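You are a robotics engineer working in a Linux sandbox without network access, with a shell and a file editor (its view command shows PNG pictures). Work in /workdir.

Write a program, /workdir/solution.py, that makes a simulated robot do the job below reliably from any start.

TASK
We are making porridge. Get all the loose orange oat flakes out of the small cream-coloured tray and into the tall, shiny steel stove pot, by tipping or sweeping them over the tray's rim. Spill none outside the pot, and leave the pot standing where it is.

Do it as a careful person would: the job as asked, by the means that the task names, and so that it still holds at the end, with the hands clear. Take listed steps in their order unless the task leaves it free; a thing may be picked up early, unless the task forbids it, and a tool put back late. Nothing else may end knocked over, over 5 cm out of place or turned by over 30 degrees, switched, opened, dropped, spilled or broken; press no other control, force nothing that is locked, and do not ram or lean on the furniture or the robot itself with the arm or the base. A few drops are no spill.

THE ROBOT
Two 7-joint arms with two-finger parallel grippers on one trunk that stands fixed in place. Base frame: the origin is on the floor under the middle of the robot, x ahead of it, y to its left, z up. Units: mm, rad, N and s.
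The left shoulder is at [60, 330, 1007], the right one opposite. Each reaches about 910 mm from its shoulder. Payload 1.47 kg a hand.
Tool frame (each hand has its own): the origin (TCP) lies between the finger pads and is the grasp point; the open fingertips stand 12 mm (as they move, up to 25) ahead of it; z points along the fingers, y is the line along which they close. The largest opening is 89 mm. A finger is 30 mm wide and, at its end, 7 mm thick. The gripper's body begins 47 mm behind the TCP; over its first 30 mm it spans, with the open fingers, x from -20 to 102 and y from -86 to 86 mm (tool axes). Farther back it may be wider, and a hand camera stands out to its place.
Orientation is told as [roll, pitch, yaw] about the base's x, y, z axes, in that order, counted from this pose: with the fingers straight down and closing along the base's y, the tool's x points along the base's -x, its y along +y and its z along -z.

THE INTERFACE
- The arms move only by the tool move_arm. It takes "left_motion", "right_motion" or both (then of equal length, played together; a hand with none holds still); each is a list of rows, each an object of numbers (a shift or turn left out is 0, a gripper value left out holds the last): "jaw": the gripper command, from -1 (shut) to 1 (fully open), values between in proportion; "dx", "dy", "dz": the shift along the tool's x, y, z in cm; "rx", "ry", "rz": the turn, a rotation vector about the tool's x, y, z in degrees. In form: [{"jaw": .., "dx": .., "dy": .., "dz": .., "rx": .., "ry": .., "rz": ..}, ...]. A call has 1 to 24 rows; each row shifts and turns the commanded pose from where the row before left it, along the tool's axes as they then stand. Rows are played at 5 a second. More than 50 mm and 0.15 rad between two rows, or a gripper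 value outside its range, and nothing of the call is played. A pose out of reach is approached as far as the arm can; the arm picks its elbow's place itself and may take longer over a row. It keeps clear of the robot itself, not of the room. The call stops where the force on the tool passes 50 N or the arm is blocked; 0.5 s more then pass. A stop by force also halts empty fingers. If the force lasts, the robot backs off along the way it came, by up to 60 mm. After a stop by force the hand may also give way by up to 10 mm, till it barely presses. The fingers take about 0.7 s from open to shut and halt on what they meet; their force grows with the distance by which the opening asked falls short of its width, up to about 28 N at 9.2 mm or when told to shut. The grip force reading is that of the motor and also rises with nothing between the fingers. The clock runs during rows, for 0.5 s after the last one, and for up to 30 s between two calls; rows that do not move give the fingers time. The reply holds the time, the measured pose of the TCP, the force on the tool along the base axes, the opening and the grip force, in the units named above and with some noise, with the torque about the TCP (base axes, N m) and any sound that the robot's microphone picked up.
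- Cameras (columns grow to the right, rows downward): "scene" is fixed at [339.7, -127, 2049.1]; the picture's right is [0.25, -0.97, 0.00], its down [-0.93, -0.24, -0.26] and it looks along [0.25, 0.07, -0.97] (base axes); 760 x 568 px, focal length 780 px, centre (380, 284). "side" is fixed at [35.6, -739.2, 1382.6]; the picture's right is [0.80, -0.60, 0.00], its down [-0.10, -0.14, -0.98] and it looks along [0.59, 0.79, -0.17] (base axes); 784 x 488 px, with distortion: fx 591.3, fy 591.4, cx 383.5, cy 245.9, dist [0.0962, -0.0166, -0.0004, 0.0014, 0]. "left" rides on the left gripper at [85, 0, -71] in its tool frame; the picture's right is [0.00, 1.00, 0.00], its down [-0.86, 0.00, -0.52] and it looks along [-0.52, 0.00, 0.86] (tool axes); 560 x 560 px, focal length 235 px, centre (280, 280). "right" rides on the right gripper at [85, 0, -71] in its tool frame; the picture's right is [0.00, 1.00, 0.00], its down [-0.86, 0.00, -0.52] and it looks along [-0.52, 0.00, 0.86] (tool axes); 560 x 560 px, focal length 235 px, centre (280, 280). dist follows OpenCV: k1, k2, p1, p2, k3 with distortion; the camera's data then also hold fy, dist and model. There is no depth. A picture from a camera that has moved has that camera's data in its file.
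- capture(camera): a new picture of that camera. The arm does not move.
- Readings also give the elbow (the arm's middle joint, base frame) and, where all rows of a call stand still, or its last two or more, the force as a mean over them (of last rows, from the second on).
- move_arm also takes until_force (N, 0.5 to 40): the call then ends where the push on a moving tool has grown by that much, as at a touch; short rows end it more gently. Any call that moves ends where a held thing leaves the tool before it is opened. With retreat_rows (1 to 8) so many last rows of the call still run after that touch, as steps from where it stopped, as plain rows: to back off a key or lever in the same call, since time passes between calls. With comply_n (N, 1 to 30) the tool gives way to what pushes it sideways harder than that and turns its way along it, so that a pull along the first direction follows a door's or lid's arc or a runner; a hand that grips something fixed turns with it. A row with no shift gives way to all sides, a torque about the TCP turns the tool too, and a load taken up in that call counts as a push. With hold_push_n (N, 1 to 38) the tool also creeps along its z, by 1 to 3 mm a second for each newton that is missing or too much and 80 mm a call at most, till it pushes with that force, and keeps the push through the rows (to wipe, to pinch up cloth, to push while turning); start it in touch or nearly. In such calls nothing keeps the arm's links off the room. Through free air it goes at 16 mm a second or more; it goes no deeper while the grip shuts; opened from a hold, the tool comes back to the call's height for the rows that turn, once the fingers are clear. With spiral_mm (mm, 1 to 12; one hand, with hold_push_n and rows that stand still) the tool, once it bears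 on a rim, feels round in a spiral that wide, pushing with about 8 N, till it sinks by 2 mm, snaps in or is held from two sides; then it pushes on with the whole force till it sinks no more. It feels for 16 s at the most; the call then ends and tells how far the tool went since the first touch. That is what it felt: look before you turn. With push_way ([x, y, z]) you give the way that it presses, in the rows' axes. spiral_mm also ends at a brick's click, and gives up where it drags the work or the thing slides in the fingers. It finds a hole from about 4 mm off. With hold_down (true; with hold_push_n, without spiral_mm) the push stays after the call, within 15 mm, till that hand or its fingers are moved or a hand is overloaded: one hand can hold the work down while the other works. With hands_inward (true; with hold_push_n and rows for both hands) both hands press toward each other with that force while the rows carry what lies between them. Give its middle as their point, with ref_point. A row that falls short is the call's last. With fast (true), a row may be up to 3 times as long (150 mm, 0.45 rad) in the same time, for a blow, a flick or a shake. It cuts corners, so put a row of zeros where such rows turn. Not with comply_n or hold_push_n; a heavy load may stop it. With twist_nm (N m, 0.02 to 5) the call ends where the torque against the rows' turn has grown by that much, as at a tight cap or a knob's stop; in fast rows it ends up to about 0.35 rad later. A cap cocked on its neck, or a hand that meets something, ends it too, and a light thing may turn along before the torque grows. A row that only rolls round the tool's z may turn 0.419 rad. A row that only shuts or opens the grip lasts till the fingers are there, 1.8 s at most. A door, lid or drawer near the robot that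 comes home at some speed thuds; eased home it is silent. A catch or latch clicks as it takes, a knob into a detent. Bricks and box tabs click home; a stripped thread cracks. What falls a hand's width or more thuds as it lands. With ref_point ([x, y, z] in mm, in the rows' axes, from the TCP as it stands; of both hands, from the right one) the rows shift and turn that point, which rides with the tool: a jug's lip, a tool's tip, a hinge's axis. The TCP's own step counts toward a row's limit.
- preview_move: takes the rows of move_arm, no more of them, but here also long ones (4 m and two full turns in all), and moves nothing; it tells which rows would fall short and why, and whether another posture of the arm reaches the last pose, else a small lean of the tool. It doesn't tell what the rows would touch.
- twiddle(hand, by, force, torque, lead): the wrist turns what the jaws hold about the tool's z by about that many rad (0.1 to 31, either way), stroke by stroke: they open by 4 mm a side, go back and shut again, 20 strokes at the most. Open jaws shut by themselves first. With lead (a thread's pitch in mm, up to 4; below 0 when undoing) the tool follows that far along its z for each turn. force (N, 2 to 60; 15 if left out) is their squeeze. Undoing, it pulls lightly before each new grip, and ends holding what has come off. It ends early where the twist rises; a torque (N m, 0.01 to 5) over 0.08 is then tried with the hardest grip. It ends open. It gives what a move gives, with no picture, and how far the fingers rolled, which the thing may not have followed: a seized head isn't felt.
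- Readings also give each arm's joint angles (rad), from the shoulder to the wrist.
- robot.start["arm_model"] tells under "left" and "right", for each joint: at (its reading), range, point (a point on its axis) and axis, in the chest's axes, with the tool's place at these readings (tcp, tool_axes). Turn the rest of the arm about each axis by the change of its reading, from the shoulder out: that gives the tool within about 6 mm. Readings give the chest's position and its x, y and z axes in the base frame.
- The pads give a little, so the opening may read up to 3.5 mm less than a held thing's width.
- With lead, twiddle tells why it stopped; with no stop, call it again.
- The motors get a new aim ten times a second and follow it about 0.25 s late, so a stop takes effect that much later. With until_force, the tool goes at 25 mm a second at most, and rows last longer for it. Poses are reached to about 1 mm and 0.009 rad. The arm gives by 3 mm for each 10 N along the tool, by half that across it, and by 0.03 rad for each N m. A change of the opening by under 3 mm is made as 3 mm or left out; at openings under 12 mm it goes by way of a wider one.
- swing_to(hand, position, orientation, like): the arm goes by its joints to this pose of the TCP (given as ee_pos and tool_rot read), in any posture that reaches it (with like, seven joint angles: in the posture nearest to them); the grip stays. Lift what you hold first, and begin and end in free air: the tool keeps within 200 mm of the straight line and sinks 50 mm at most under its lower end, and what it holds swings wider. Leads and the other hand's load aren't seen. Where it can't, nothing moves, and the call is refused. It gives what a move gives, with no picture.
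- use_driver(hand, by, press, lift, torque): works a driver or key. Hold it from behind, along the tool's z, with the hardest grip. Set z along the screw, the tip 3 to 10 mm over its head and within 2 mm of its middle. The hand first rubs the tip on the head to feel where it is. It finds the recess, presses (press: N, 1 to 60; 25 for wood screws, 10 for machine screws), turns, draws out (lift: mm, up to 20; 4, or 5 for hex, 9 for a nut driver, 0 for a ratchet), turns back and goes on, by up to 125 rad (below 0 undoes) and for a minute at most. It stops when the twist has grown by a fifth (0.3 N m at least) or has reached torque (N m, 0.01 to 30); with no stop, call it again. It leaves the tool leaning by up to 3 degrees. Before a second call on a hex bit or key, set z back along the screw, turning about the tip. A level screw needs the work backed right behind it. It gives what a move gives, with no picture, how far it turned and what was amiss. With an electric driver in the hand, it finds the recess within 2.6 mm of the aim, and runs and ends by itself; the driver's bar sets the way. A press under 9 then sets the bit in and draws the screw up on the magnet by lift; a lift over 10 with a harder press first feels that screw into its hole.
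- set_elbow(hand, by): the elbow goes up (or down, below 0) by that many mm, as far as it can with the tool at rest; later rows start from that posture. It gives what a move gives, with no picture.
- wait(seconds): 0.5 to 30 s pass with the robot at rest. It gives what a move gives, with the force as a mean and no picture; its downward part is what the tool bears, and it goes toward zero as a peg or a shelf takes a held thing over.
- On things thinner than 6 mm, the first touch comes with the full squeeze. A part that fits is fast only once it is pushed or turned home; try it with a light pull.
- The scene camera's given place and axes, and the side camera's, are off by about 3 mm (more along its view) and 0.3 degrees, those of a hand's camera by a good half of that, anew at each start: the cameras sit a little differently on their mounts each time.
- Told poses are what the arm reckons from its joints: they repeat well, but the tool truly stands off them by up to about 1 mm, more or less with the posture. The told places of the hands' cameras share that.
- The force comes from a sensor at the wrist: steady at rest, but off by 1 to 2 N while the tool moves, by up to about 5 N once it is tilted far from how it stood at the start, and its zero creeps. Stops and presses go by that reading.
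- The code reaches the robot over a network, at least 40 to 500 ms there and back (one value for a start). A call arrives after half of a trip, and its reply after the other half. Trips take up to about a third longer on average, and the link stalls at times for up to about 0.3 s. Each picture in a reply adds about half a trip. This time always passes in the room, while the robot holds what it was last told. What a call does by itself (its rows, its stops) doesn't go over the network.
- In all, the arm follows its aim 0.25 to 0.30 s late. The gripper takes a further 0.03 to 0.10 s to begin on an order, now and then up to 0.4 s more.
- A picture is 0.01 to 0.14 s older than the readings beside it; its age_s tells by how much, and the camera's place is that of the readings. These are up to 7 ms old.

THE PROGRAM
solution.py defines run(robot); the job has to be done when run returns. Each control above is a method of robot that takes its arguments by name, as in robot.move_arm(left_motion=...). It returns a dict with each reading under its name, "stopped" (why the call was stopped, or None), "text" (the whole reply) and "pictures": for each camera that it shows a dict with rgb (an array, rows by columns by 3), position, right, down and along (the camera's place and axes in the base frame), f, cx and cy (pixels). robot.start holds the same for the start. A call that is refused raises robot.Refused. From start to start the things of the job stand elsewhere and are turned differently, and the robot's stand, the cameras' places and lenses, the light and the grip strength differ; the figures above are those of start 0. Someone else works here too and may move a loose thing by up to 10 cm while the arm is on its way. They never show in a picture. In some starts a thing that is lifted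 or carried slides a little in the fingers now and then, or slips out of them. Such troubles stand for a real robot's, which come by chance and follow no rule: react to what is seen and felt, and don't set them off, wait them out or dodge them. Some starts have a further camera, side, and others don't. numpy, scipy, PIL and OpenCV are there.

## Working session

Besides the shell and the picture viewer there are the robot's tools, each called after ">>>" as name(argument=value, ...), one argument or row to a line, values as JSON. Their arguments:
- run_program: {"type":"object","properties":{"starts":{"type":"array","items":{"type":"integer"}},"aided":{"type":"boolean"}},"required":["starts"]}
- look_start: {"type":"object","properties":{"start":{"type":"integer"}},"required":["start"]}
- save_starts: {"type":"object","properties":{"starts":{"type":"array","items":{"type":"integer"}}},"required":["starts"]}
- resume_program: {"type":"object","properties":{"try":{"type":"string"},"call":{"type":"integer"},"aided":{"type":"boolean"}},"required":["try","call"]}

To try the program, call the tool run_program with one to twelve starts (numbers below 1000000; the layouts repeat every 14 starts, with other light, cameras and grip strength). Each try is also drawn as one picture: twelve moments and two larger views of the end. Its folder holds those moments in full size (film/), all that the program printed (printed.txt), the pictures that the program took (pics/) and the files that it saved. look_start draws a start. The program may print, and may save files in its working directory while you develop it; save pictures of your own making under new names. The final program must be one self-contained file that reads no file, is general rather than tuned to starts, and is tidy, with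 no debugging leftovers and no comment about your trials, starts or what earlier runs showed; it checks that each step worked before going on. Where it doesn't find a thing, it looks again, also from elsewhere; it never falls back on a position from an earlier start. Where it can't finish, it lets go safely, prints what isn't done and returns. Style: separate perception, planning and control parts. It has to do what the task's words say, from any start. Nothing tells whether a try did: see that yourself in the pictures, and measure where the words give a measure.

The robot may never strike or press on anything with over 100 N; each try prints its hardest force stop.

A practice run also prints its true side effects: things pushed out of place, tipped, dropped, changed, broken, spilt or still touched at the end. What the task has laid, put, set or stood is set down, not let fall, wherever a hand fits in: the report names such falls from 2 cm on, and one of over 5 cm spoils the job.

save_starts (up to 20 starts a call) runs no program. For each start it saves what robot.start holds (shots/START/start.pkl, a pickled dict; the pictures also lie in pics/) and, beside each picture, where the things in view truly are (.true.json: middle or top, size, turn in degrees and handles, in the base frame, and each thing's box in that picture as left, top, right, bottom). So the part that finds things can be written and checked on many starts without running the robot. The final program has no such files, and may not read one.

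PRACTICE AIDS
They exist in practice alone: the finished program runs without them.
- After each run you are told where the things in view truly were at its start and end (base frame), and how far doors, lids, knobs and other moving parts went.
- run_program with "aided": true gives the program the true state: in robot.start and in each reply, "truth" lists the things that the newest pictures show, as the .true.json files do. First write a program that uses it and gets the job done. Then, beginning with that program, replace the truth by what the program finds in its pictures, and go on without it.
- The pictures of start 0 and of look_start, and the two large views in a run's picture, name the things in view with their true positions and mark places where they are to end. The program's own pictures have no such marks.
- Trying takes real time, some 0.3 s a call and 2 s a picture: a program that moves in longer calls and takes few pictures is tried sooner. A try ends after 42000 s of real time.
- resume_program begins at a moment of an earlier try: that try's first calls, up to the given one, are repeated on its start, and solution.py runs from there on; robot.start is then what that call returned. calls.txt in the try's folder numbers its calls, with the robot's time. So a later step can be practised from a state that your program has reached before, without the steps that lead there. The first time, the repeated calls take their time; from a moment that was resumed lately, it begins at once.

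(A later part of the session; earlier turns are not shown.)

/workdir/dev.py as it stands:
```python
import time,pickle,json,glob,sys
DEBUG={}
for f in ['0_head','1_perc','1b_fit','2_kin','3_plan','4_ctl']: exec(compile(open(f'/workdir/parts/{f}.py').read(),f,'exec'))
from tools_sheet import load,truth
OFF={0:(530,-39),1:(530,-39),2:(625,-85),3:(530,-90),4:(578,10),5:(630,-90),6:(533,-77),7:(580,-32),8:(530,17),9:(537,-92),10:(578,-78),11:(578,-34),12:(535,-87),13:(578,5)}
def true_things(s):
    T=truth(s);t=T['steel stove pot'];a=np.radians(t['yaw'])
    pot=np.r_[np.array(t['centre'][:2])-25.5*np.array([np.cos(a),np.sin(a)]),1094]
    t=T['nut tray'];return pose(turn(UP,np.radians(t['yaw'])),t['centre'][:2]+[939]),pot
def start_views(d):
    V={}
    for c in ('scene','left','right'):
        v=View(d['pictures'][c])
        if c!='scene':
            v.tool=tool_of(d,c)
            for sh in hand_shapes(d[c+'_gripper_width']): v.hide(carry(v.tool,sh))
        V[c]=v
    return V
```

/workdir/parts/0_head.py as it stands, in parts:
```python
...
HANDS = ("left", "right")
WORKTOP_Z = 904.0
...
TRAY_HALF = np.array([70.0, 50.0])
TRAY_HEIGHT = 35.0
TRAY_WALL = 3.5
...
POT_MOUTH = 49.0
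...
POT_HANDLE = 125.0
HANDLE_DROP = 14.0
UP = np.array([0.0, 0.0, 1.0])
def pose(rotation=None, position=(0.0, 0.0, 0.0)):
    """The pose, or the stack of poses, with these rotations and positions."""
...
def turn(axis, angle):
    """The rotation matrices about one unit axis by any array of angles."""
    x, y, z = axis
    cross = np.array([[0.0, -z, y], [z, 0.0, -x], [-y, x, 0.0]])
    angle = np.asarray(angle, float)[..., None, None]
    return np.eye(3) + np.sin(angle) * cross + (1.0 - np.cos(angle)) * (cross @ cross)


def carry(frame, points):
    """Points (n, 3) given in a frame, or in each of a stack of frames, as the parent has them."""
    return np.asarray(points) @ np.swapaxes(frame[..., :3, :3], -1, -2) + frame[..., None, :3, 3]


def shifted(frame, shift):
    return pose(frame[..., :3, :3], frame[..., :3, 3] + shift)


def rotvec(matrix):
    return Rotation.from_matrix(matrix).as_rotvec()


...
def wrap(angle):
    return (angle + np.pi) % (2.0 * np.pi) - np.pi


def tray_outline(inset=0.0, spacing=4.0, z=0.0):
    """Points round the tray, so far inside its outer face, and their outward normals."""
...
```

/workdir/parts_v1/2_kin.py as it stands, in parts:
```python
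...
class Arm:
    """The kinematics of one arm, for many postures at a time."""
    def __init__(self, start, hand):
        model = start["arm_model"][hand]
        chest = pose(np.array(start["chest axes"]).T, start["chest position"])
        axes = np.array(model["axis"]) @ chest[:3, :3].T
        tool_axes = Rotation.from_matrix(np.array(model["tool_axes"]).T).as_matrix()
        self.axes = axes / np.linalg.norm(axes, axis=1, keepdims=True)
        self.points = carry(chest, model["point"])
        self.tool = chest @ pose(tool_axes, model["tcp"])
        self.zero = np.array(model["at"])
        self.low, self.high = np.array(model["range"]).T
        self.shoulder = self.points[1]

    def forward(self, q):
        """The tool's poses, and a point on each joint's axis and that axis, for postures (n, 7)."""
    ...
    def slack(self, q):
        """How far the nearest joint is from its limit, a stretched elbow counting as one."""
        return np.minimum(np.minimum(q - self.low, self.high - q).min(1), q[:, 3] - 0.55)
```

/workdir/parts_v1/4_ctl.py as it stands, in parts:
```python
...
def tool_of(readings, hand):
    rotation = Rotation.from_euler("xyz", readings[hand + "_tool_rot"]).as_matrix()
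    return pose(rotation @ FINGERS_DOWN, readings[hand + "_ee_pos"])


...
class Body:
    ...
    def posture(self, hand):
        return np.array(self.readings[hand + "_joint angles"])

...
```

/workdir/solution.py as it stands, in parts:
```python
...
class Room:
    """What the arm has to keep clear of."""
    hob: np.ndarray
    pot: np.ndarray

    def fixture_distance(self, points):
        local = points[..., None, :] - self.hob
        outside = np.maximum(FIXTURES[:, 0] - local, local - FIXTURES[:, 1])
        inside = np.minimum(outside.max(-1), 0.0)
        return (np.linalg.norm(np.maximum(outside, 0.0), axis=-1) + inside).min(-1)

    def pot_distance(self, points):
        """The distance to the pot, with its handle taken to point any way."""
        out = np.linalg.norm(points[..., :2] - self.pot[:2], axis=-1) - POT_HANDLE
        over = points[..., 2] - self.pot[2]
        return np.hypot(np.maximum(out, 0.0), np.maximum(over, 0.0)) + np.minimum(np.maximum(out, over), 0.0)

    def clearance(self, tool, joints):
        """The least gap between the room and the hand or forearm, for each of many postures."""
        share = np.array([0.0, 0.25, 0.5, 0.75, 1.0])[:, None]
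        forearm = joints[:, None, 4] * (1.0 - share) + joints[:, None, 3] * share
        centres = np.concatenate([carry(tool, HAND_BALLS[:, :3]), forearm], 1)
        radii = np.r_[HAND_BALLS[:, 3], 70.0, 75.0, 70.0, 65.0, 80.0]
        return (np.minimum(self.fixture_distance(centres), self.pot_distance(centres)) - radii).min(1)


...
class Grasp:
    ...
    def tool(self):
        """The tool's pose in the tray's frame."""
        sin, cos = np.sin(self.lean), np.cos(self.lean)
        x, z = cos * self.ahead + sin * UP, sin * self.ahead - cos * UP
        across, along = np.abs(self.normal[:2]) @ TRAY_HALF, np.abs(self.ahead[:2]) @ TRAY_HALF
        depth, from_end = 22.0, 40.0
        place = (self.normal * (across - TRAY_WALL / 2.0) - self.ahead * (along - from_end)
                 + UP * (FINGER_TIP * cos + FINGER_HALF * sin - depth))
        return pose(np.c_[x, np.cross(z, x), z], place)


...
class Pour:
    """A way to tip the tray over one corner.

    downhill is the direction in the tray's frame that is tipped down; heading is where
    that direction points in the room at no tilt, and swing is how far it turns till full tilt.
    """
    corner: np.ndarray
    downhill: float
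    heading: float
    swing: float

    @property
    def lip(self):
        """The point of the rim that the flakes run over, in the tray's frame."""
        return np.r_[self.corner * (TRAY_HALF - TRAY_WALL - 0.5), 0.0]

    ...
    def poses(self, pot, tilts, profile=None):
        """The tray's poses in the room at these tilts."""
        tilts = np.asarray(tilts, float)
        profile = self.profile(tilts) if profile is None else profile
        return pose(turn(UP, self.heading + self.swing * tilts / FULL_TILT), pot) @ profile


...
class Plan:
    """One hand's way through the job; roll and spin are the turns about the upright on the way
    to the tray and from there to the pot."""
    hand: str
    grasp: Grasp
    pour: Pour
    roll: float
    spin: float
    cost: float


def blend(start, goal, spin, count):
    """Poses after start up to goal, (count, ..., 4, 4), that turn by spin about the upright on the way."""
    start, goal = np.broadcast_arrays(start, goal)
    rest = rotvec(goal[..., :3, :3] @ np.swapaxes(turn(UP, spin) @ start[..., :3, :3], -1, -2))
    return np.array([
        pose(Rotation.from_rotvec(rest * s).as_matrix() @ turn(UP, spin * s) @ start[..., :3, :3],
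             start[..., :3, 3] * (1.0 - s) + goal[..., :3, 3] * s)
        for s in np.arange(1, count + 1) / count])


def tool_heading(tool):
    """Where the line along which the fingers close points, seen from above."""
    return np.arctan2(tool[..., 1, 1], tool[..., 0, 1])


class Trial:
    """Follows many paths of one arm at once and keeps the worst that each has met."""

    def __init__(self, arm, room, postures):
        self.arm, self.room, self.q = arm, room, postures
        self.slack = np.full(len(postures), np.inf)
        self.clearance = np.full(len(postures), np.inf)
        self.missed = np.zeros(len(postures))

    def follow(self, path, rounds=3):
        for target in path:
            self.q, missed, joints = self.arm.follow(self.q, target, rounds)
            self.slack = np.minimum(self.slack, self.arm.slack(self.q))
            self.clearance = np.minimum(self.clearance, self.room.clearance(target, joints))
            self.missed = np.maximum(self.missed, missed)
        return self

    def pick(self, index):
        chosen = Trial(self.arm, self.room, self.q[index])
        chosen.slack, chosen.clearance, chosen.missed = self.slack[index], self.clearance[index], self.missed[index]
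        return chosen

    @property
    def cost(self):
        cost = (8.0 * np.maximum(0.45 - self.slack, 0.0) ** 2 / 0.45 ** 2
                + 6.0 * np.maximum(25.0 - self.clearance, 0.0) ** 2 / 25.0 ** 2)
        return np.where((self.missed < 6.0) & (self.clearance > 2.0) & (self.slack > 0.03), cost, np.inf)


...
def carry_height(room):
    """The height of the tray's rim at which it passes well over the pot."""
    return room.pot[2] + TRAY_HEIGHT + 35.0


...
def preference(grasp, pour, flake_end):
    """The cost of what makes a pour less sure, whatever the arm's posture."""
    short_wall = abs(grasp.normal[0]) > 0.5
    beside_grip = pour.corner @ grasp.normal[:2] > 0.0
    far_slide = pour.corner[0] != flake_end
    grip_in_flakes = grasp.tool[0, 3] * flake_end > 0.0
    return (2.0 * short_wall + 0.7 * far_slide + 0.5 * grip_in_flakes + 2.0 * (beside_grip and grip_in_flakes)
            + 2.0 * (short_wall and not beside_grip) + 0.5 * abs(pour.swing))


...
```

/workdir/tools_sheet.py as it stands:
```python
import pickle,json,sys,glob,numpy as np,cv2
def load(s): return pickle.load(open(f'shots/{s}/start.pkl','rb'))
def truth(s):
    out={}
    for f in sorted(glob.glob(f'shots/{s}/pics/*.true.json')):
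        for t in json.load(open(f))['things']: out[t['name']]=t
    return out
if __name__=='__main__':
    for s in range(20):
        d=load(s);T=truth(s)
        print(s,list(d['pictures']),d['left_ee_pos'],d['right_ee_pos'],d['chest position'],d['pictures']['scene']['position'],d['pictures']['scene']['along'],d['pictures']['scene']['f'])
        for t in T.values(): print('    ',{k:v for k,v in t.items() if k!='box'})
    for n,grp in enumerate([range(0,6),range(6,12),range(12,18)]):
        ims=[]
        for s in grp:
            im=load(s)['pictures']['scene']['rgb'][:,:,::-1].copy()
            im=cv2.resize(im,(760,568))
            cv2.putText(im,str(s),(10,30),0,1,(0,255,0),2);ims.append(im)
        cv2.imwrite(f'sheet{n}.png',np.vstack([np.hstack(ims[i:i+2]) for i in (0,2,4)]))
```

```bash
cd /workdir; python3 -c "
from dev import *
np.set_printoptions(suppress=True,precision=2,linewidth=200)
d=load(0);a=Arm(d,'right')
for q4 in [0.3,0.4,0.5,0.55,0.6,0.7,0.8,1.0,1.2,1.5]:
    q=np.array([[0,0,0,q4,0,1.5,0.]]);T,P,A=a.forward(q)
    print(q4,np.linalg.norm(P[0,5]-a.shoulder),np.linalg.norm(P[0,6]-a.shoulder),np.linalg.norm(P[0,4]-a.shoulder))
q=np.array([d['right_joint angles']]);T,P,A=a.forward(q)
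print(P[0],A[0]);print(carry(np.linalg.inv(T[0]),P[0]))
q=np.zeros((1,7));T,P,A=a.forward(q);print(P[0],A[0],T[0])
"; cat runs/004_start1/printed.txt | cut -c1-330 | grep == 
```

```text
0.3 648.0126965189662 720.8793741186349 648.0126965189662
0.4 648.8139274623109 717.2914517918041 648.8139274623109
0.5 648.004496547896 711.9684249390078 648.004496547896
0.55 646.9962676636851 708.6606266796671 646.9962676636851
0.6 645.5864684039007 704.9249055236626 645.5864684039007
0.7 641.5660119777074 696.1802897126662 641.5660119777074
0.8 635.9533885883867 685.758760337874 635.9533885883867
1.0 620.0130228313193 660.0056850783271 620.0130228313193
1.2 597.9283844772384 627.9554851764982 597.9283844772384
1.5 553.793480915229 568.9017148543315 553.793480915229
[[  59.87 -329.92 1007.1 ]
 [  59.87 -329.92 1007.1 ]
 [  22.49 -368.8  1295.05]
 [  61.87 -335.38 1304.7 ]
 [ 218.68 -208.16 1591.99]
 [ 218.68 -208.16 1591.99]
 [ 277.19 -159.67 1495.08]] [[ 0.    0.    1.  ]
 [-0.72  0.69  0.  ]
 [-0.13 -0.13  0.98]
 [-0.65  0.76  0.02]
 [ 0.57  0.47  0.67]
 [-0.64  0.77  0.  ]
 [ 0.    0.   -1.  ]]
[[ 217.41 -170.68  338.  ]
 [ 217.41 -170.68  338.  ]
 [ 254.68 -209.4    50.01]
 [ 215.31 -175.95   40.4 ]
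 [  58.46  -48.49 -246.76]
 [  58.46  -48.49 -246.76]
 [  -0.     -0.04 -149.8 ]]
[[  59.87 -329.92 1007.1 ]
 [  59.87 -329.92 1007.1 ]
 [  59.83 -329.95 1300.06]
 [ 112.36 -329.97 1300.09]
 [  34.89 -329.94 1642.6 ]
 [  34.89 -329.94 1642.6 ]
 [ -41.05 -329.89 1739.55]] [[ 0.  0.  1.]
 [ 0.  1.  0.]
 [-0.  0.  1.]
 [ 0.  1. -0.]
 [-0.  0.  1.]
 [ 0.  1. -0.]
 [-0.  0.  1.]] [[  -1.     -0.     -0.    -41.07]
 [   0.     -1.      0.   -329.93]
 [  -0.      0.      1.   1889.35]
 [   0.      0.      0.      1.  ]]
== raised 15.4 None [601.6, 110.5, 1169.7] [0.833, 0.377, 0.035, 1.285, -0.81, 1.023, 1.187] [-1.0, -0.5, -0.6] [0.04, -0.12, 0.06] 32.0 0.0 []
== hover 18.9 None [601.5, 111.8, 990.2] [0.853, 0.454, -0.04, 1.621, -1.049, 0.728, 1.578] [-0.8, -0.3, -0.3] [0.05, -0.07, 0.03] 32.0 0.0 []
== down 22.1 None [602.2, 111.8, 946.0] [0.864, 0.51, -0.065, 1.651, -1.119, 0.667, 1.686] [-0.7, -0.5, -0.5] [0.07, -0.09, 0.06] 32.0 0.1 []
== shut 24.2 None [601.9, 111.8, 946.0] [0.864, 0.51, -0.065, 1.651, -1.119, 0.668, 1.682] [-0.4, -0.5, -0.2] [0.04, -0.18, 0.02] 3.2 24.6 []
== lift 26.2 None [602.0, 111.4, 960.6] [0.857, 0.49, -0.054, 1.642, -1.089, 0.688, 1.644] [-0.8, -0.4, -1.9] [-0.02, -0.02, 0.05] 3.2 24.5 []
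== up 29.8 None [600.4, 112.4, 1169.6] [0.833, 0.377, 0.037, 1.285, -0.81, 1.023, 1.192] [-0.5, -0.4, -1.3] [-0.02, 0.05, 0.04] 3.2 24.2 []
== half 33.3 None [654.7, -69.8, 1171.3] [0.375, 0.031, 0.03, 1.833, 0.157, 0.414, -0.204] [-1.0, -0.4, -1.7] [-0.04, -0.06, 0.01] 3.2 24.2 []
== over 36.8 None [709.6, -250.9, 1170.6] [-0.033, 0.323, -0.11, 1.328, 0.892, 1.234, -1.384] [-0.6, -0.9, -1.7] [0.0, -0.06, -0.02] 3.2 24.8 []
== tilt25 42.7 None [705.0, -234.6, 1185.1] [0.154, 0.264, -0.14, 1.299, 0.421, 1.117, -1.239] [-0.7, -0.6, -1.6] [0.01, -0.09, 0.01] 3.2 24.7 []
== tilt45 46.9 None [700.2, -207.3, 1208.7] [0.333, 0.288, -0.166, 1.178, 0.0, 1.168, -1.073] [-0.3, -0.1, -1.8] [0.01, -0.08, 0.0] 2.8 23.7 []
== tilt60 54.1 None [695.5, -178.4, 1219.9] [0.527, 0.34, -0.253, 1.094, -0.26, 1.239, -0.997] [-0.7, -0.3, -2.0] [0.04, -0.12, 0.01] 2.8 24.3 []
== tilt70 58.9 None [692.2, -159.0, 1221.7] [0.628, 0.375, -0.272, 1.072, -0.45, 1.278, -0.948] [-0.3, -0.2, -1.9] [0.06, -0.06, 0.0] 2.8 23.9 []
== tilt80 63.7 None [687.3, -136.2, 1219.9] [0.726, 0.422, -0.293, 1.052, -0.616, 1.326, -0.908] [-0.7, -0.3, -1.9] [0.07, -0.11, 0.03] 2.8 23.8 []
== tilt90 68.4 None [683.9, -113.9, 1211.9] [0.815, 0.485, -0.319, 1.038, -0.764, 1.377, -0.883] [-0.3, -0.5, -1.7] [0.1, -0.05, 0.04] 2.8 24.1 []
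== tilt100 73.3 None [680.8, -93.8, 1202.2] [0.887, 0.562, -0.349, 1.016, -0.888, 1.433, -0.874] [-0.1, -0.6, -2.2] [0.07, -0.07, 0.02] 2.8 23.9 []
== tilt110 78.0 None [677.0, -75.1, 1193.4] [0.96, 0.625, -0.384, 1.03, -1.018, 1.47, -0.862] [-0.5, -0.2, -1.6] [0.11, -0.03, 0.05] 2.8 24.0 []
== tilt120 82.8 None [673.7, -57.6, 1185.9] [1.014, 0.696, -0.421, 1.03, -1.124, 1.508, -0.871] [-0.5, -0.6, -1.9] [0.11, -0.04, 0.08] 3.2 24.2 []
== tilt130 87.5 None [671.2, -41.2, 1174.2] [1.061, 0.768, -0.457, 1.042, -1.222, 1.539, -0.88] [-0.3, -0.1, -2.0] [0.08, -0.03, 0.02] 3.2 23.9 []
== tilt142 92.9 None [669.1, -25.3, 1158.3] [1.11, 0.848, -0.504, 1.086, -1.339, 1.564, -0.88] [-0.7, -0.5, -1.6] [0.14, 0.03, 0.09] 3.2 24.3 []
== back 106.3 None [600.9, 111.1, 1171.9] [0.829, 0.372, 0.038, 1.288, -0.806, 1.018, 1.187] [-1.0, -0.2, -2.1] [-0.03, -0.09, 0.03] 3.2 24.1 []
== set 111.9 stopped in row 5 (right hand): the force on the tool changed by as much as was asked; the commanded pose now lies on the row's line, as far along as the tool got [601.8, 111.1, 946.4] [0.862, 0.508, -0.063, 1.655, -1.126, 0.668, 1.686] [-0.3, -0.2, -0.5] [0.04, -0.05, 0.01] 2.8 24.0 []
== end 117.1 None [600.9, 111.5, 1169.9] [0.831, 0.38, 0.04, 1.278, -0.81, 1.03, 1.19] [-0.6, -0.6, -0.7] [0.08, -0.1, 0.07] 32.0 0.0 []
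```

View /workdir/runs/004_start1/film.png

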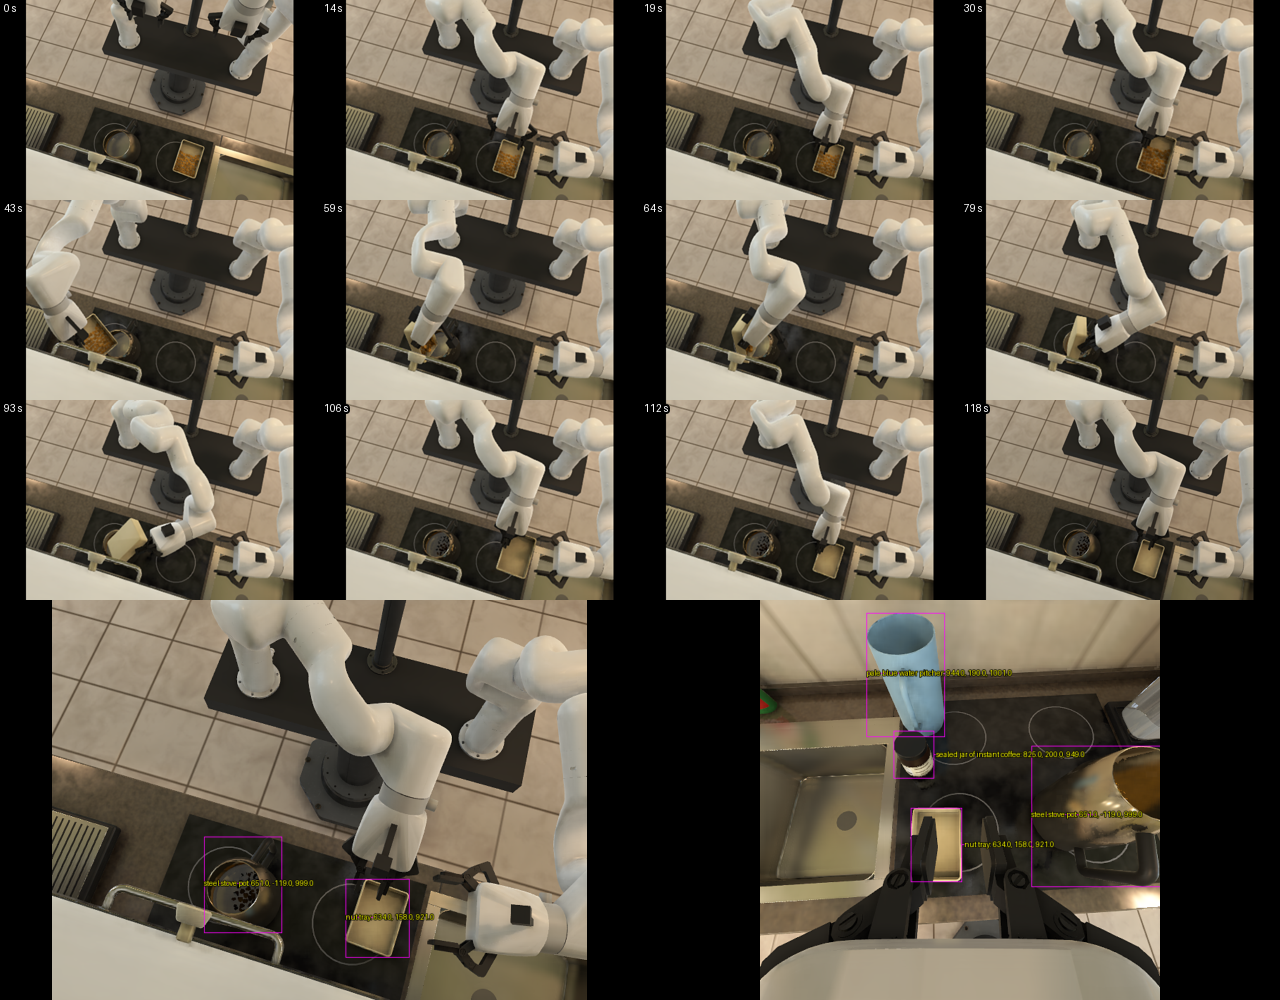

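```bash
cd /workdir; cat > parts/3_plan.py <<'EOF'
# Boxes round what stands near the hob and hangs over it. Their x and y count from the
# middle of the hob's front edge and their z from the worktop.
FIXTURES = np.array([
    [(525, -2000, 0), (700, 2000, 1200)],      # back wall
    [(195, -320, 625), (600, 300, 1200)],      # cooker hood with its handle
    [(205, 285, 465), (600, 2000, 1200)],      # wall cupboards, left
    [(205, -2000, 465), (600, -310, 1200)],    # wall cupboards, right
    [(290, -420, 0), (480, -290, 370)],        # water tank
    [(230, -730, 0), (530, -400, 390)],        # coffee machine
    [(120, -660, 170), (240, -440, 340)],      # its spouts
    [(75, -730, 0), (270, -435, 50)],          # its drip tray
    [(262, 202, 0), (328, 270, 92)],           # jar
    [(330, 160, 0), (505, 290, 200)],          # jug
], float)

# Balls (x, y, z, radius) round the hand, in the tool's frame.
HAND_BALLS = np.array([
    (0, 0, 0, 16), (0, 45, -50, 22), (0, -45, -50, 22), (0, 25, -80, 33), (0, -25, -80, 33),
    (0, 15, -120, 40), (0, -15, -120, 40), (0, 0, -165, 42), (0, 0, -210, 42), (0, 0, -250, 46),
    (-42, 0, -102, 26), (92, 0, -83, 25), (58, 0, -110, 14),
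], float)
TRAY_POINTS = np.vstack([tray_outline(spacing=40.0, z=z)[0][::2] for z in (0.0, -TRAY_HEIGHT)])
WRIST = np.array([(0.0, 0.0, -247.0)])
EASY_REACH = 670.0
FULL_REACH = 720.0

FINGER_TIP = 25.0
FINGER_HALF = 16.0
HOVER = 45.0

# The flakes lie still up to the aiming tilt, and stay in the tray well beyond the dipping tilt.
AIM_TILT, DIP_TILT, CENTRED_TILT, FULL_TILT = np.radians([35.0, 55.0, 70.0, 135.0])


@dataclass(frozen=True)
class Room:
    """What the arm has to keep clear of."""
    hob: np.ndarray
    pot: np.ndarray

    @property
    def carry_height(self):
        """The height of the tray's rim at which it passes well over the pot."""
        return self.pot[2] + TRAY_HEIGHT + 35.0

    def fixture_distance(self, points):
        local = points[..., None, :] - self.hob
        outside = np.maximum(FIXTURES[:, 0] - local, local - FIXTURES[:, 1])
        inside = np.minimum(outside.max(-1), 0.0)
        return (np.linalg.norm(np.maximum(outside, 0.0), axis=-1) + inside).min(-1)

    def pot_distance(self, points):
        """The distance to the pot, with its handle taken to point any way."""
        out = np.linalg.norm(points[..., :2] - self.pot[:2], axis=-1)[..., None] - (POT_MOUTH + 3.0, POT_HANDLE)
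        over = points[..., 2:] - self.pot[2] + (0.0, HANDLE_DROP)
        return (np.hypot(np.maximum(out, 0.0), np.maximum(over, 0.0)) + np.minimum(np.maximum(out, over), 0.0)).min(-1)

    def clearance(self, tool, joints):
        """The least gap between the room and the hand or forearm, for each of many postures."""
        share = np.array([0.0, 0.25, 0.5, 0.75, 1.0])[:, None]
        forearm = joints[:, None, 4] * (1.0 - share) + joints[:, None, 3] * share
        centres = np.concatenate([carry(tool, HAND_BALLS[:, :3]), forearm], 1)
        radii = np.r_[HAND_BALLS[:, 3], 70.0, 75.0, 70.0, 65.0, 80.0]
        gaps = np.minimum.reduce([self.fixture_distance(centres), self.pot_distance(centres), centres[..., 2] - WORKTOP_Z])
        return (gaps - radii).min(1)


@dataclass(frozen=True)
class Grasp:
    """A pinch on one wall: its outward normal, the way the fingers point along it, their lean and depth."""
    normal: np.ndarray
    ahead: np.ndarray
    lean: float
    depth: float

    @property
    def tool(self):
        """The tool's pose in the tray's frame."""
        sin, cos = np.sin(self.lean), np.cos(self.lean)
        x, z = cos * self.ahead + sin * UP, sin * self.ahead - cos * UP
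        across, along = np.abs(self.normal[:2]) @ TRAY_HALF, np.abs(self.ahead[:2]) @ TRAY_HALF
        from_end = 40.0
        place = (self.normal * (across - TRAY_WALL / 2.0) - self.ahead * (along - from_end)
                 + UP * (FINGER_TIP * cos + FINGER_HALF * sin - self.depth))
        return pose(np.c_[x, np.cross(z, x), z], place)


@dataclass(frozen=True)
class Pour:
    """A way to tip the tray over one corner.

    heading is the way that corner points in the room at the aiming tilt, and swing is how far
    the tray turns about the pot's axis from there till full tilt.
    """
    corner: np.ndarray
    heading: float = 0.0
    swing: float = 0.0

    @property
    def lip(self):
        """The point of the rim that the flakes run over, in the tray's frame."""
        return np.r_[self.corner * (TRAY_HALF - TRAY_WALL - 0.5), 0.0]

    def profile(self, tilts):
        """The tray's poses about the pot's mouth, for a heading of zero: over it, then as deep in as is safe."""
        leeway = 7.0
        rotation = turn((0, 1, 0), tilts) @ turn(UP, -np.arctan2(self.corner[1], self.corner[0]))
        ahead = np.interp(np.degrees(tilts), [60.0, 90.0, 140.0], [6.0, 4.0, -10.0])
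        shell = np.vstack([tray_outline(spacing=2.0, z=z)[0] for z in np.linspace(0.0, -TRAY_HEIGHT, 8)])
        points = carry(pose(rotation, np.c_[ahead, 0.0 * ahead, 0.0 * ahead]), shell - self.lip)
        inward = np.maximum(POT_MOUTH - np.linalg.norm(points[..., :2], axis=-1), 0.0)
        needed = np.sqrt(np.maximum(leeway ** 2 - inward ** 2, 0.0)) - points[..., 2]
        dipped = np.where(inward < leeway, needed, -np.inf).max(1)
        clear = np.interp(tilts, [AIM_TILT, DIP_TILT], [25.0, 15.0]) - points[..., 2].min(1)
        height = dipped + (clear - dipped) * np.interp(tilts, [DIP_TILT, CENTRED_TILT + 0.15], [1.0, 0.0])
        return pose(rotation, np.c_[ahead, 0.0 * ahead, height] - rotation @ self.lip)

    def headings(self, tilts):
        return self.heading + self.swing * np.clip((tilts - AIM_TILT) / (FULL_TILT - AIM_TILT), 0.0, 1.0)

    def poses(self, pot, tilts):
        """The tray's poses in the room at these tilts."""
        return pose(turn(UP, self.headings(tilts)), pot) @ self.profile(tilts)


@dataclass(frozen=True)
class Plan:
    """One hand's way through the job; roll and spin are the turns about the upright on the way
    to the tray and from there to the pot."""
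    hand: str
    grasp: Grasp
    pour: Pour
    roll: float
    spin: float
    cost: float


def tool_heading(tool):
    """Where the line along which the fingers close points, seen from above."""
    return np.arctan2(tool[..., 1, 1], tool[..., 0, 1])


def spin_between(start, goal, near=0.0):
    """The turn about the upright from one pose of the tool to another, the way round that is nearest to near."""
    return near + wrap(tool_heading(goal) - tool_heading(start) - near)


def blend(start, goal, spin, count):
    """Poses after start up to goal, (count, ..., 4, 4), that turn by spin about the upright on the way."""
    start, goal = np.broadcast_arrays(start, goal)
    rest = rotvec(goal[..., :3, :3] @ np.swapaxes(turn(UP, spin) @ start[..., :3, :3], -1, -2))
    return np.array([
        pose(Rotation.from_rotvec(rest * s).as_matrix() @ turn(UP, spin * (s - 1.0)) @ turn(UP, spin) @ start[..., :3, :3],
             start[..., :3, 3] * (1.0 - s) + goal[..., :3, 3] * s)
        for s in np.arange(1, count + 1) / count])


def drawn_in(arm, tools, share=1.0):
    """Poses in free air, drawn level toward the shoulder by this share of what it takes to reach them with ease."""
    wrist = carry(tools, WRIST)[..., 0, :] - arm.shoulder
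    allowed = np.sqrt(np.maximum(EASY_REACH ** 2 - wrist[..., 2] ** 2, 200.0 ** 2))
    excess = np.maximum(1.0 - allowed / np.linalg.norm(wrist[..., :2], axis=-1), 0.0) * share
    return shifted(tools, -excess[..., None] * wrist * (1.0, 1.0, 0.0))


def raised_pose(arm, room, held):
    """Where the tool goes from this hold on the standing tray to be above the pot's height."""
    return drawn_in(arm, shifted(held, UP * (room.carry_height - WORKTOP_Z - TRAY_HEIGHT)))


def pour_path(arm, trays, tilts, grip):
    """The tool's poses for these poses of the tray, (..., tilts, 4, 4), with the tool at grip in the tray's frame."""
    return drawn_in(arm, trays @ grip, np.interp(tilts, [DIP_TILT, CENTRED_TILT], [1.0, 0.0]))


def crossing(arm, start, goal, spin):
    """The way through free air between two poses."""
    path = blend(start, goal, spin, 10)
    path[:-1] = drawn_in(arm, path[:-1])
    return path


class Trial:
    """Follows many paths of one arm at once and keeps the worst that each has met."""

    def __init__(self, arm, room, postures):
        self.arm, self.room, self.q = arm, room, postures
        self.slack = np.full(len(postures), np.inf)
        self.clearance = np.full(len(postures), np.inf)
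        self.missed = np.zeros(len(postures))

    def follow(self, path, grip=None):
        for target in path:
            self.q, missed, joints = self.arm.follow(self.q, target, 3)
            clearance = self.room.clearance(target, joints)
            if grip is not None:
                tray = carry(target @ np.linalg.inv(grip), TRAY_POINTS)
                clearance = np.minimum(clearance, self.room.fixture_distance(tray).min(1))
            self.slack = np.minimum(self.slack, self.arm.slack(self.q))
            self.clearance = np.minimum(self.clearance, clearance)
            self.missed = np.maximum(self.missed, missed)
        return self

    def pick(self, index):
        chosen = Trial(self.arm, self.room, self.q[index])
        chosen.slack, chosen.clearance, chosen.missed = self.slack[index], self.clearance[index], self.missed[index]
        return chosen

    @property
    def cost(self):
        cost = (8.0 * np.maximum(0.45 - self.slack, 0.0) ** 2 / 0.45 ** 2
                + 6.0 * np.maximum(22.0 - self.clearance, 0.0) ** 2 / 22.0 ** 2)
        return np.where((self.missed < 6.0) & (self.clearance > 2.0) & (self.slack > 0.03), cost, np.inf)


def grasp_options(flake_end):
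    for normal, side, lean in product([(1, 0, 0), (-1, 0, 0), (0, 1, 0), (0, -1, 0)], (1, -1), (25, 40, 48, 55)):
        grasp = Grasp(np.array(normal, float), side * np.cross(UP, normal), np.radians(lean), 24.0)
        yield replace(grasp, depth=21.0) if grasp.tool[0, 3] * flake_end > 0.0 else grasp


def preference(grasp, corner, flake_end):
    """The cost of what makes a pour less sure, whatever the arm's posture."""
    short_wall = abs(grasp.normal[0]) > 0.5
    beside_grip = corner @ grasp.normal[:2] > 0.0
    far_slide = corner[0] != flake_end
    grip_in_flakes = grasp.tool[0, 3] * flake_end > 0.0
    if short_wall and beside_grip:
        return np.inf
    return 1.5 * short_wall + 0.7 * far_slide + 0.5 * grip_in_flakes + 2.0 * (beside_grip and grip_in_flakes)


def plan_pours(reach, raised, grasp, flake_end):
    """The pours, with their spins and costs, for a hand that has raised the tray as the one path of reach did."""
    arm, room = reach.arm, reach.room
    tilts = np.r_[AIM_TILT, DIP_TILT, np.linspace(CENTRED_TILT, FULL_TILT, 6)]
    for side in (1.0, -1.0):
        corner = (grasp.ahead + side * grasp.normal)[:2]
        doubt = preference(grasp, corner, flake_end)
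        pours = [Pour(corner, *np.radians(turns)) for turns in product(range(-180, 180, 12), range(-75, 76, 25))]
        trays = pose(turn(UP, [pour.headings(tilts) for pour in pours]), room.pot) @ Pour(corner).profile(tilts)
        paths = pour_path(arm, trays, tilts, grasp.tool)
        stretch = np.linalg.norm(carry(paths, WRIST)[..., 0, :] - arm.shoulder, axis=-1).max(1)
        near = np.flatnonzero(stretch < FULL_REACH)
        if np.isfinite(doubt) and len(near):
            paths = np.swapaxes(paths[near], 0, 1)
            spins = spin_between(raised, paths[0])
            trial = reach.pick(np.zeros(len(near), int))
            costs = trial.follow(crossing(arm, raised, paths[0], spins), grasp.tool).follow(paths[1:], grasp.tool).cost
            for k in np.flatnonzero(np.isfinite(costs)):
                pour = pours[near[k]]
                yield pour, spins[k], costs[k] + doubt + 0.3 * abs(spins[k]) + 0.4 * abs(pour.swing)


def plan_job(arm, tool, posture, room, tray, flake_end):
    """The ways in which this arm can do the job."""
    grasps = list(grasp_options(flake_end)) * 2
    held = tray @ np.array([grasp.tool for grasp in grasps])
    roll = spin_between(tool, held)
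    roll[len(roll) // 2:] -= 2.0 * np.pi * np.sign(roll[len(roll) // 2:])
    hover, raised = shifted(held, UP * HOVER), raised_pose(arm, room, held)
    reach = Trial(arm, room, np.tile(posture, (len(grasps), 1))).follow(crossing(arm, tool, raised, roll))
    reach.follow(blend(raised, hover, 0.0, 2)).follow([held, hover]).follow(blend(hover, raised, 0.0, 2))
    for k in np.flatnonzero(np.isfinite(reach.cost)):
        for pour, spin, cost in plan_pours(reach.pick([k]), raised[k], grasps[k], flake_end):
            yield Plan(arm.hand, grasps[k], pour, roll[k], spin, cost + 0.1 * abs(roll[k]))


EOF
sed -i 's/turn(UP, spin \* (s - 1.0)) @ turn(UP, spin) @ start/turn(UP, spin * s) @ start/' parts/3_plan.py
sed -i 's/        model = start\["arm_model"\]\[hand\]/        self.hand = hand\n        model = start["arm_model"][hand]/' parts/2_kin.py
cat > t6.py <<'EOF'
from dev import *
def plans(d,room,tray,fe=-1):
    return sorted([p for h in HANDS for p in plan_job(Arm(d,h),tool_of(d,h),np.array(d[h+'_joint angles']),room,tray,fe)],key=lambda p:p.cost)
def show(p): return (p.hand,p.grasp.normal[:2],p.grasp.ahead[:2]+0,round(np.degrees(p.grasp.lean)),'corner',p.pour.corner,'adj' if p.pour.corner@p.grasp.normal[:2]>0 else 'opp',np.degrees([p.pour.heading,p.pour.swing,p.roll,p.spin]).round(),round(p.cost,2))
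if __name__=='__main__':
  for s in range(14):
    d=load(s);tray,pot=true_things(s)
    room=Room(np.r_[OFF[s],904.],pot)
    t0=time.time()
    P=plans(d,room,tray)
    print(s,len(P),round(time.time()-t0,1),pot.round())
    seen=set()
    for p in P:
        k=(p.hand,tuple(p.grasp.normal),tuple(p.grasp.ahead),tuple(p.pour.corner))
        if k in seen: continue
        seen.add(k)
        print('   ',*show(p))
        if len(seen)>2: break
EOF
python3 t6.py
```

```text
0 284 1.9 [ 652. -226. 1094.]
    right [0. 1.] [1. 0.] 40 corner [ 1. -1.] opp [ -96.    0. -100. -137.] 2.1
    right [-1.  0.] [ 0. -1.] 55 corner [ 1. -1.] opp [  84.    0. -190.   55.] 3.33
    left [0. 1.] [-1.  0.] 55 corner [-1.  1.] adj [-144.    0.   80.   -5.] 4.96
1 331 2.5 [ 676. -126. 1094.]
    right [ 0. -1.] [-1.  0.] 55 corner [-1.  1.] opp [ -84.    0. -183.  -42.] 0.54
    right [0. 1.] [-1.  0.] 55 corner [-1. -1.] opp [  96.    0. -183.   60.] 0.63
    right [1. 0.] [ 0. -1.] 40 corner [-1. -1.] opp [ -96.    0.  -93. -144.] 2.43
2 137 1.1 [ 775. -220. 1094.]
    right [ 0. -1.] [1. 0.] 40 corner [1. 1.] opp [ 132.    0. -195.  108.] 2.12
    right [0. 1.] [1. 0.] 55 corner [ 1. -1.] opp [ -84.    0. -195.  -30.] 2.45
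    right [-1.  0.] [0. 1.] 25 corner [1. 1.] opp [-120.  -75. -105. -156.] 5.85
3 191 2.0 [ 743. -131. 1094.]
    right [ 0. -1.] [1. 0.] 55 corner [1. 1.] opp [ 108.    0. -172.   61.] 1.87
    right [0. 1.] [1. 0.] 55 corner [ 1. -1.] opp [ -84.    0. -172.  -53.] 1.88
    right [-1.  0.] [0. 1.] 40 corner [1. 1.] opp [-120.  -25.  -82. -179.] 5.95
4 37 1.1 [ 737. -101. 1094.]
    right [1. 0.] [0. 1.] 40 corner [-1.  1.] opp [-180.  -25. -141.  102.] 5.46
    right [-1.  0.] [0. 1.] 40 corner [1. 1.] opp [-120.  -25. -141. -120.] 6.38
5 158 1.2 [ 755. -283. 1094.]
    right [0. 1.] [1. 0.] 48 corner [ 1. -1.] opp [ -96.    0. -128. -109.] 1.99
    right [-1.  0.] [ 0. -1.] 40 corner [ 1. -1.] opp [ 144.    0. -218.  143.] 4.15
    right [ 0. -1.] [1. 0.] 25 corner [1. 1.] opp [ 108.    0. -128.   17.] 7.06
6 192 1.6 [ 638. -177. 1094.]
    right [1. 0.] [0. 1.] 48 corner [-1.  1.] opp [  96.    0. -201.   78.] 2.26
    right [ 0. -1.] [-1.  0.] 40 corner [-1.  1.] opp [ -84.    0. -111. -114.] 4.54
    left [ 0. -1.] [1. 0.] 25 corner [1. 1.] opp [108.   0.  69. 180.] 8.24
7 219 1.2 [ 665.  -87. 1094.]
    left [0. 1.] [-1.  0.] 40 corner [-1. -1.] opp [ 96.   0.  87. 150.] 1.39
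    right [1. 0.] [ 0. -1.] 55 corner [-1. -1.] opp [ -72.    0. -183.  -30.] 2.01
    left [ 0. -1.] [-1.  0.] 55 corner [-1.  1.] opp [-132.    0.   87.    0.] 2.55
8 11 0.9 [ 735.  -69. 1094.]
    right [-1.  0.] [0. 1.] 25 corner [1. 1.] opp [-120.    0. -155. -106.] 7.01
9 334 2.1 [ 640. -265. 1094.]
    right [1. 0.] [0. 1.] 40 corner [-1.  1.] opp [  84.    0. -157.   22.] 1.89
    right [ 0. -1.] [-1.  0.] 40 corner [-1.  1.] opp [ -84.    0.  -67. -158.] 2.57
    right [-1.  0.] [0. 1.] 40 corner [1. 1.] opp [ -96.    0. -157.  -80.] 3.39
10 110 1.2 [ 716. -132. 1094.]
    right [0. 1.] [1. 0.] 55 corner [ 1. -1.] opp [ -72.    0. -158.  -55.] 1.77
11 29 0.5 [ 726.  -82. 1094.]
    left [0. 1.] [-1.  0.] 55 corner [-1.  1.] adj [-144.    0.   72.    3.] 9.87
12 250 2.3 [ 707. -207. 1094.]
    right [ 0. -1.] [1. 0.] 48 corner [1. 1.] opp [  96.    0. -162.   39.] 1.69
    right [0. 1.] [1. 0.] 48 corner [ 1. -1.] opp [ -96.    0. -162.  -75.] 1.87
    right [-1.  0.] [0. 1.] 40 corner [1. 1.] opp [-108.    0.  -72. -177.] 3.75
13 147 2.1 [ 728. -108. 1094.]
    right [ 0. -1.] [-1.  0.] 48 corner [-1.  1.] opp [ -84.    0. -108. -117.] 0.8
    right [1. 0.] [0. 1.] 40 corner [-1.  1.] opp [ 168.    0. -198.  147.] 3.44
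    right [ 0. -1.] [-1.  0.] 55 corner [-1. -1.] adj [ 108.    0. -108.   -3.] 5.0
```

```bash
cd /workdir; cat > t12.py <<'EOF'
from t6 import *
np.set_printoptions(suppress=True,precision=2,linewidth=200)
def explain(d,room,tray,p):
    arm=Arm(d,p.hand);held=tray@p.grasp.tool;hover=shifted(held,UP*HOVER);raised=raised_pose(arm,room,held)
    tilts=np.r_[AIM_TILT, DIP_TILT, np.linspace(CENTRED_TILT, FULL_TILT, 6)]
    path=pour_path(arm,p.pour.poses(room.pot,tilts),tilts,p.grasp.tool)
    seq=[('app',x) for x in crossing(arm,tool_of(d,p.hand),raised,p.roll)]+[('hover',hover),('held',held),('hover',hover),('raised',raised)]+[('cross',x) for x in crossing(arm,raised,path[0],p.spin)]+[(f'{np.degrees(t):.0f}',x) for t,x in zip(tilts[1:],path[1:])]
    q=np.array([d[p.hand+'_joint angles']])
    for n,x in seq:
        q,m,j=arm.follow(q,x[None],6)
        share = np.array([0.0, 0.25, 0.5, 0.75, 1.0])[:, None]
        forearm = j[:, None, 4] * (1.0 - share) + j[:, None, 3] * share
        c=np.concatenate([carry(x[None], HAND_BALLS[:, :3]), forearm], 1)[0];r=np.r_[HAND_BALLS[:, 3], 70.0, 75.0, 70.0, 65.0, 80.0]
        f,po,w=room.fixture_distance(c)-r,room.pot_distance(c)-r,c[:,2]-904-r
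        tr=room.fixture_distance(carry(x@np.linalg.inv(p.grasp.tool),TRAY_POINTS)).min()
        if min(f.min(),po.min(),w.min())<25 or arm.slack(q)[0]<.45 or n in('held','135'):
          print('   ',n,x[:3,3].round(),q[0],'slack %.2f fix %.0f(%d) pot %.0f(%d) top %.0f(%d) tray %.0f'%(arm.slack(q)[0],f.min(),f.argmin(),po.min(),po.argmin(),w.min(),w.argmin(),tr))
if __name__=='__main__':
  for s in map(int,sys.argv[1:]):
    d=load(s);tray,pot=true_things(s);room=Room(np.r_[OFF[s],904.],pot)
    p=plans(d,room,tray)[0];print(s,*show(p));explain(d,room,tray,p)
EOF
python3 t12.py 4 8 11 0 2
```

```text
4 right [1. 0.] [0. 1.] 40 corner [-1.  1.] opp [-180.  -25. -141.  102.] 5.46
    app [ 336.  -79. 1327.] [ 0.53  0.    0.21  0.92 -0.01  2.15 -2.15] slack 0.37 fix 388(10) pot 355(0) top 316(17) tray 405
    held [678. 167. 944.] [ 0.62  0.76  0.07  1.32 -0.09  0.37  0.05] slack 0.77 fix 143(11) pot 64(13) top 24(0) tray 117
    70 [ 780.  -51. 1231.] [ 0.22  0.68  0.27  0.71 -0.06  0.97 -2.13] slack 0.16 fix 149(9) pot 120(2) top 220(17) tray 139
    135 [ 678.  -12. 1166.] [ 1.37  0.33 -0.85  1.85 -2.35  0.79  0.08] slack 0.70 fix 275(11) pot 27(4) top 141(11) tray 190
8 right [-1.  0.] [0. 1.] 25 corner [1. 1.] opp [-120.    0. -155. -106.] 7.01
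    app [ 324.  -82. 1328.] [ 0.69  0.01  0.08  0.9  -0.02  2.2  -2.11] slack 0.35 fix 351(10) pot 363(0) top 315(17) tray 378
    hover [606. 224. 992.] [ 0.83  0.9   0.02  0.78 -0.21  1.06  0.47] slack 0.23 fix 155(11) pot 129(1) top 72(0) tray 107
    held [606. 224. 947.] [ 0.82  0.89  0.02  0.93 -0.22  0.93  0.49] slack 0.38 fix 132(11) pot 129(1) top 27(0) tray 107
    hover [606. 224. 992.] [ 0.83  0.9   0.02  0.78 -0.21  1.06  0.47] slack 0.23 fix 155(11) pot 129(1) top 72(0) tray 107
    70 [ 800.  -69. 1232.] [ 0.36  0.65 -0.2   0.81  0.6   0.86  1.57] slack 0.26 fix 73(11) pot 116(1) top 226(17) tray 178
    135 [ 737. -177. 1163.] [-0.21  0.34  0.29  1.9   2.47  1.23 -0.11] slack 0.59 fix 62(11) pot 11(3) top 106(9) tray 109
11 left [0. 1.] [-1.  0.] 55 corner [-1.  1.] adj [-144.    0.   72.    3.] 9.87
    app [ 331.  113. 1327.] [ 0.55 -0.05  0.04  0.98  0.12  2.19 -2.36] slack 0.43 fix 384(10) pot 385(0) top 318(17) tray 419
    hover [696. 173. 987.] [ 0.01  1.04 -0.24  0.64  1.09  1.87 -1.93] slack 0.09 fix 68(2) pot 116(0) top 67(0) tray 39
    held [696. 173. 942.] [ 0.03  1.04 -0.26  0.77  1.08  1.81 -2.03] slack 0.22 fix 64(6) pot 116(0) top 22(0) tray 39
    hover [696. 173. 987.] [ 0.01  1.04 -0.24  0.64  1.09  1.87 -1.93] slack 0.09 fix 68(2) pot 116(0) top 67(0) tray 39
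    109 [ 666.  -40. 1125.] [ 1.55  0.5  -1.16  1.73 -0.88  0.21 -0.89] slack 1.18 fix 278(0) pot 14(1) top 167(11) tray 211
    122 [ 659.  -45. 1123.] [ 1.71  0.76 -1.44  1.75 -1.11  0.11 -0.58] slack 1.20 fix 287(0) pot 8(1) top 138(11) tray 211
    135 [ 652.  -50. 1119.] [ 1.76  1.13 -1.67  1.76 -1.25 -0.02 -0.25] slack 0.93 fix 293(1) pot 2(1) top 110(11) tray 211
0 right [0. 1.] [1. 0.] 40 corner [ 1. -1.] opp [ -96.    0. -100. -137.] 2.1
    held [616. 114. 947.] [ 0.63  0.57 -0.09  1.51  0.86  0.74 -1.39] slack 0.96 fix 141(1) pot 44(9) top 27(0) tray 63
    135 [ 642. -318. 1163.] [ 0.2   0.2  -0.65  2.03  1.94  1.64  0.42] slack 1.11 fix 44(6) pot 21(11) top 139(11) tray 119
2 right [ 0. -1.] [1. 0.] 40 corner [1. 1.] opp [ 132.    0. -195.  108.] 2.12
    held [659.  64. 947.] [ 0.69  0.63  0.03  1.41 -0.82  0.86  1.45] slack 0.86 fix 207(11) pot 147(11) top 27(0) tray 108
    135 [ 712. -152. 1163.] [ 1.25  0.35 -0.87  1.87 -2.07  0.94 -0.13] slack 0.99 fix 282(11) pot 21(11) top 139(11) tray 174
```

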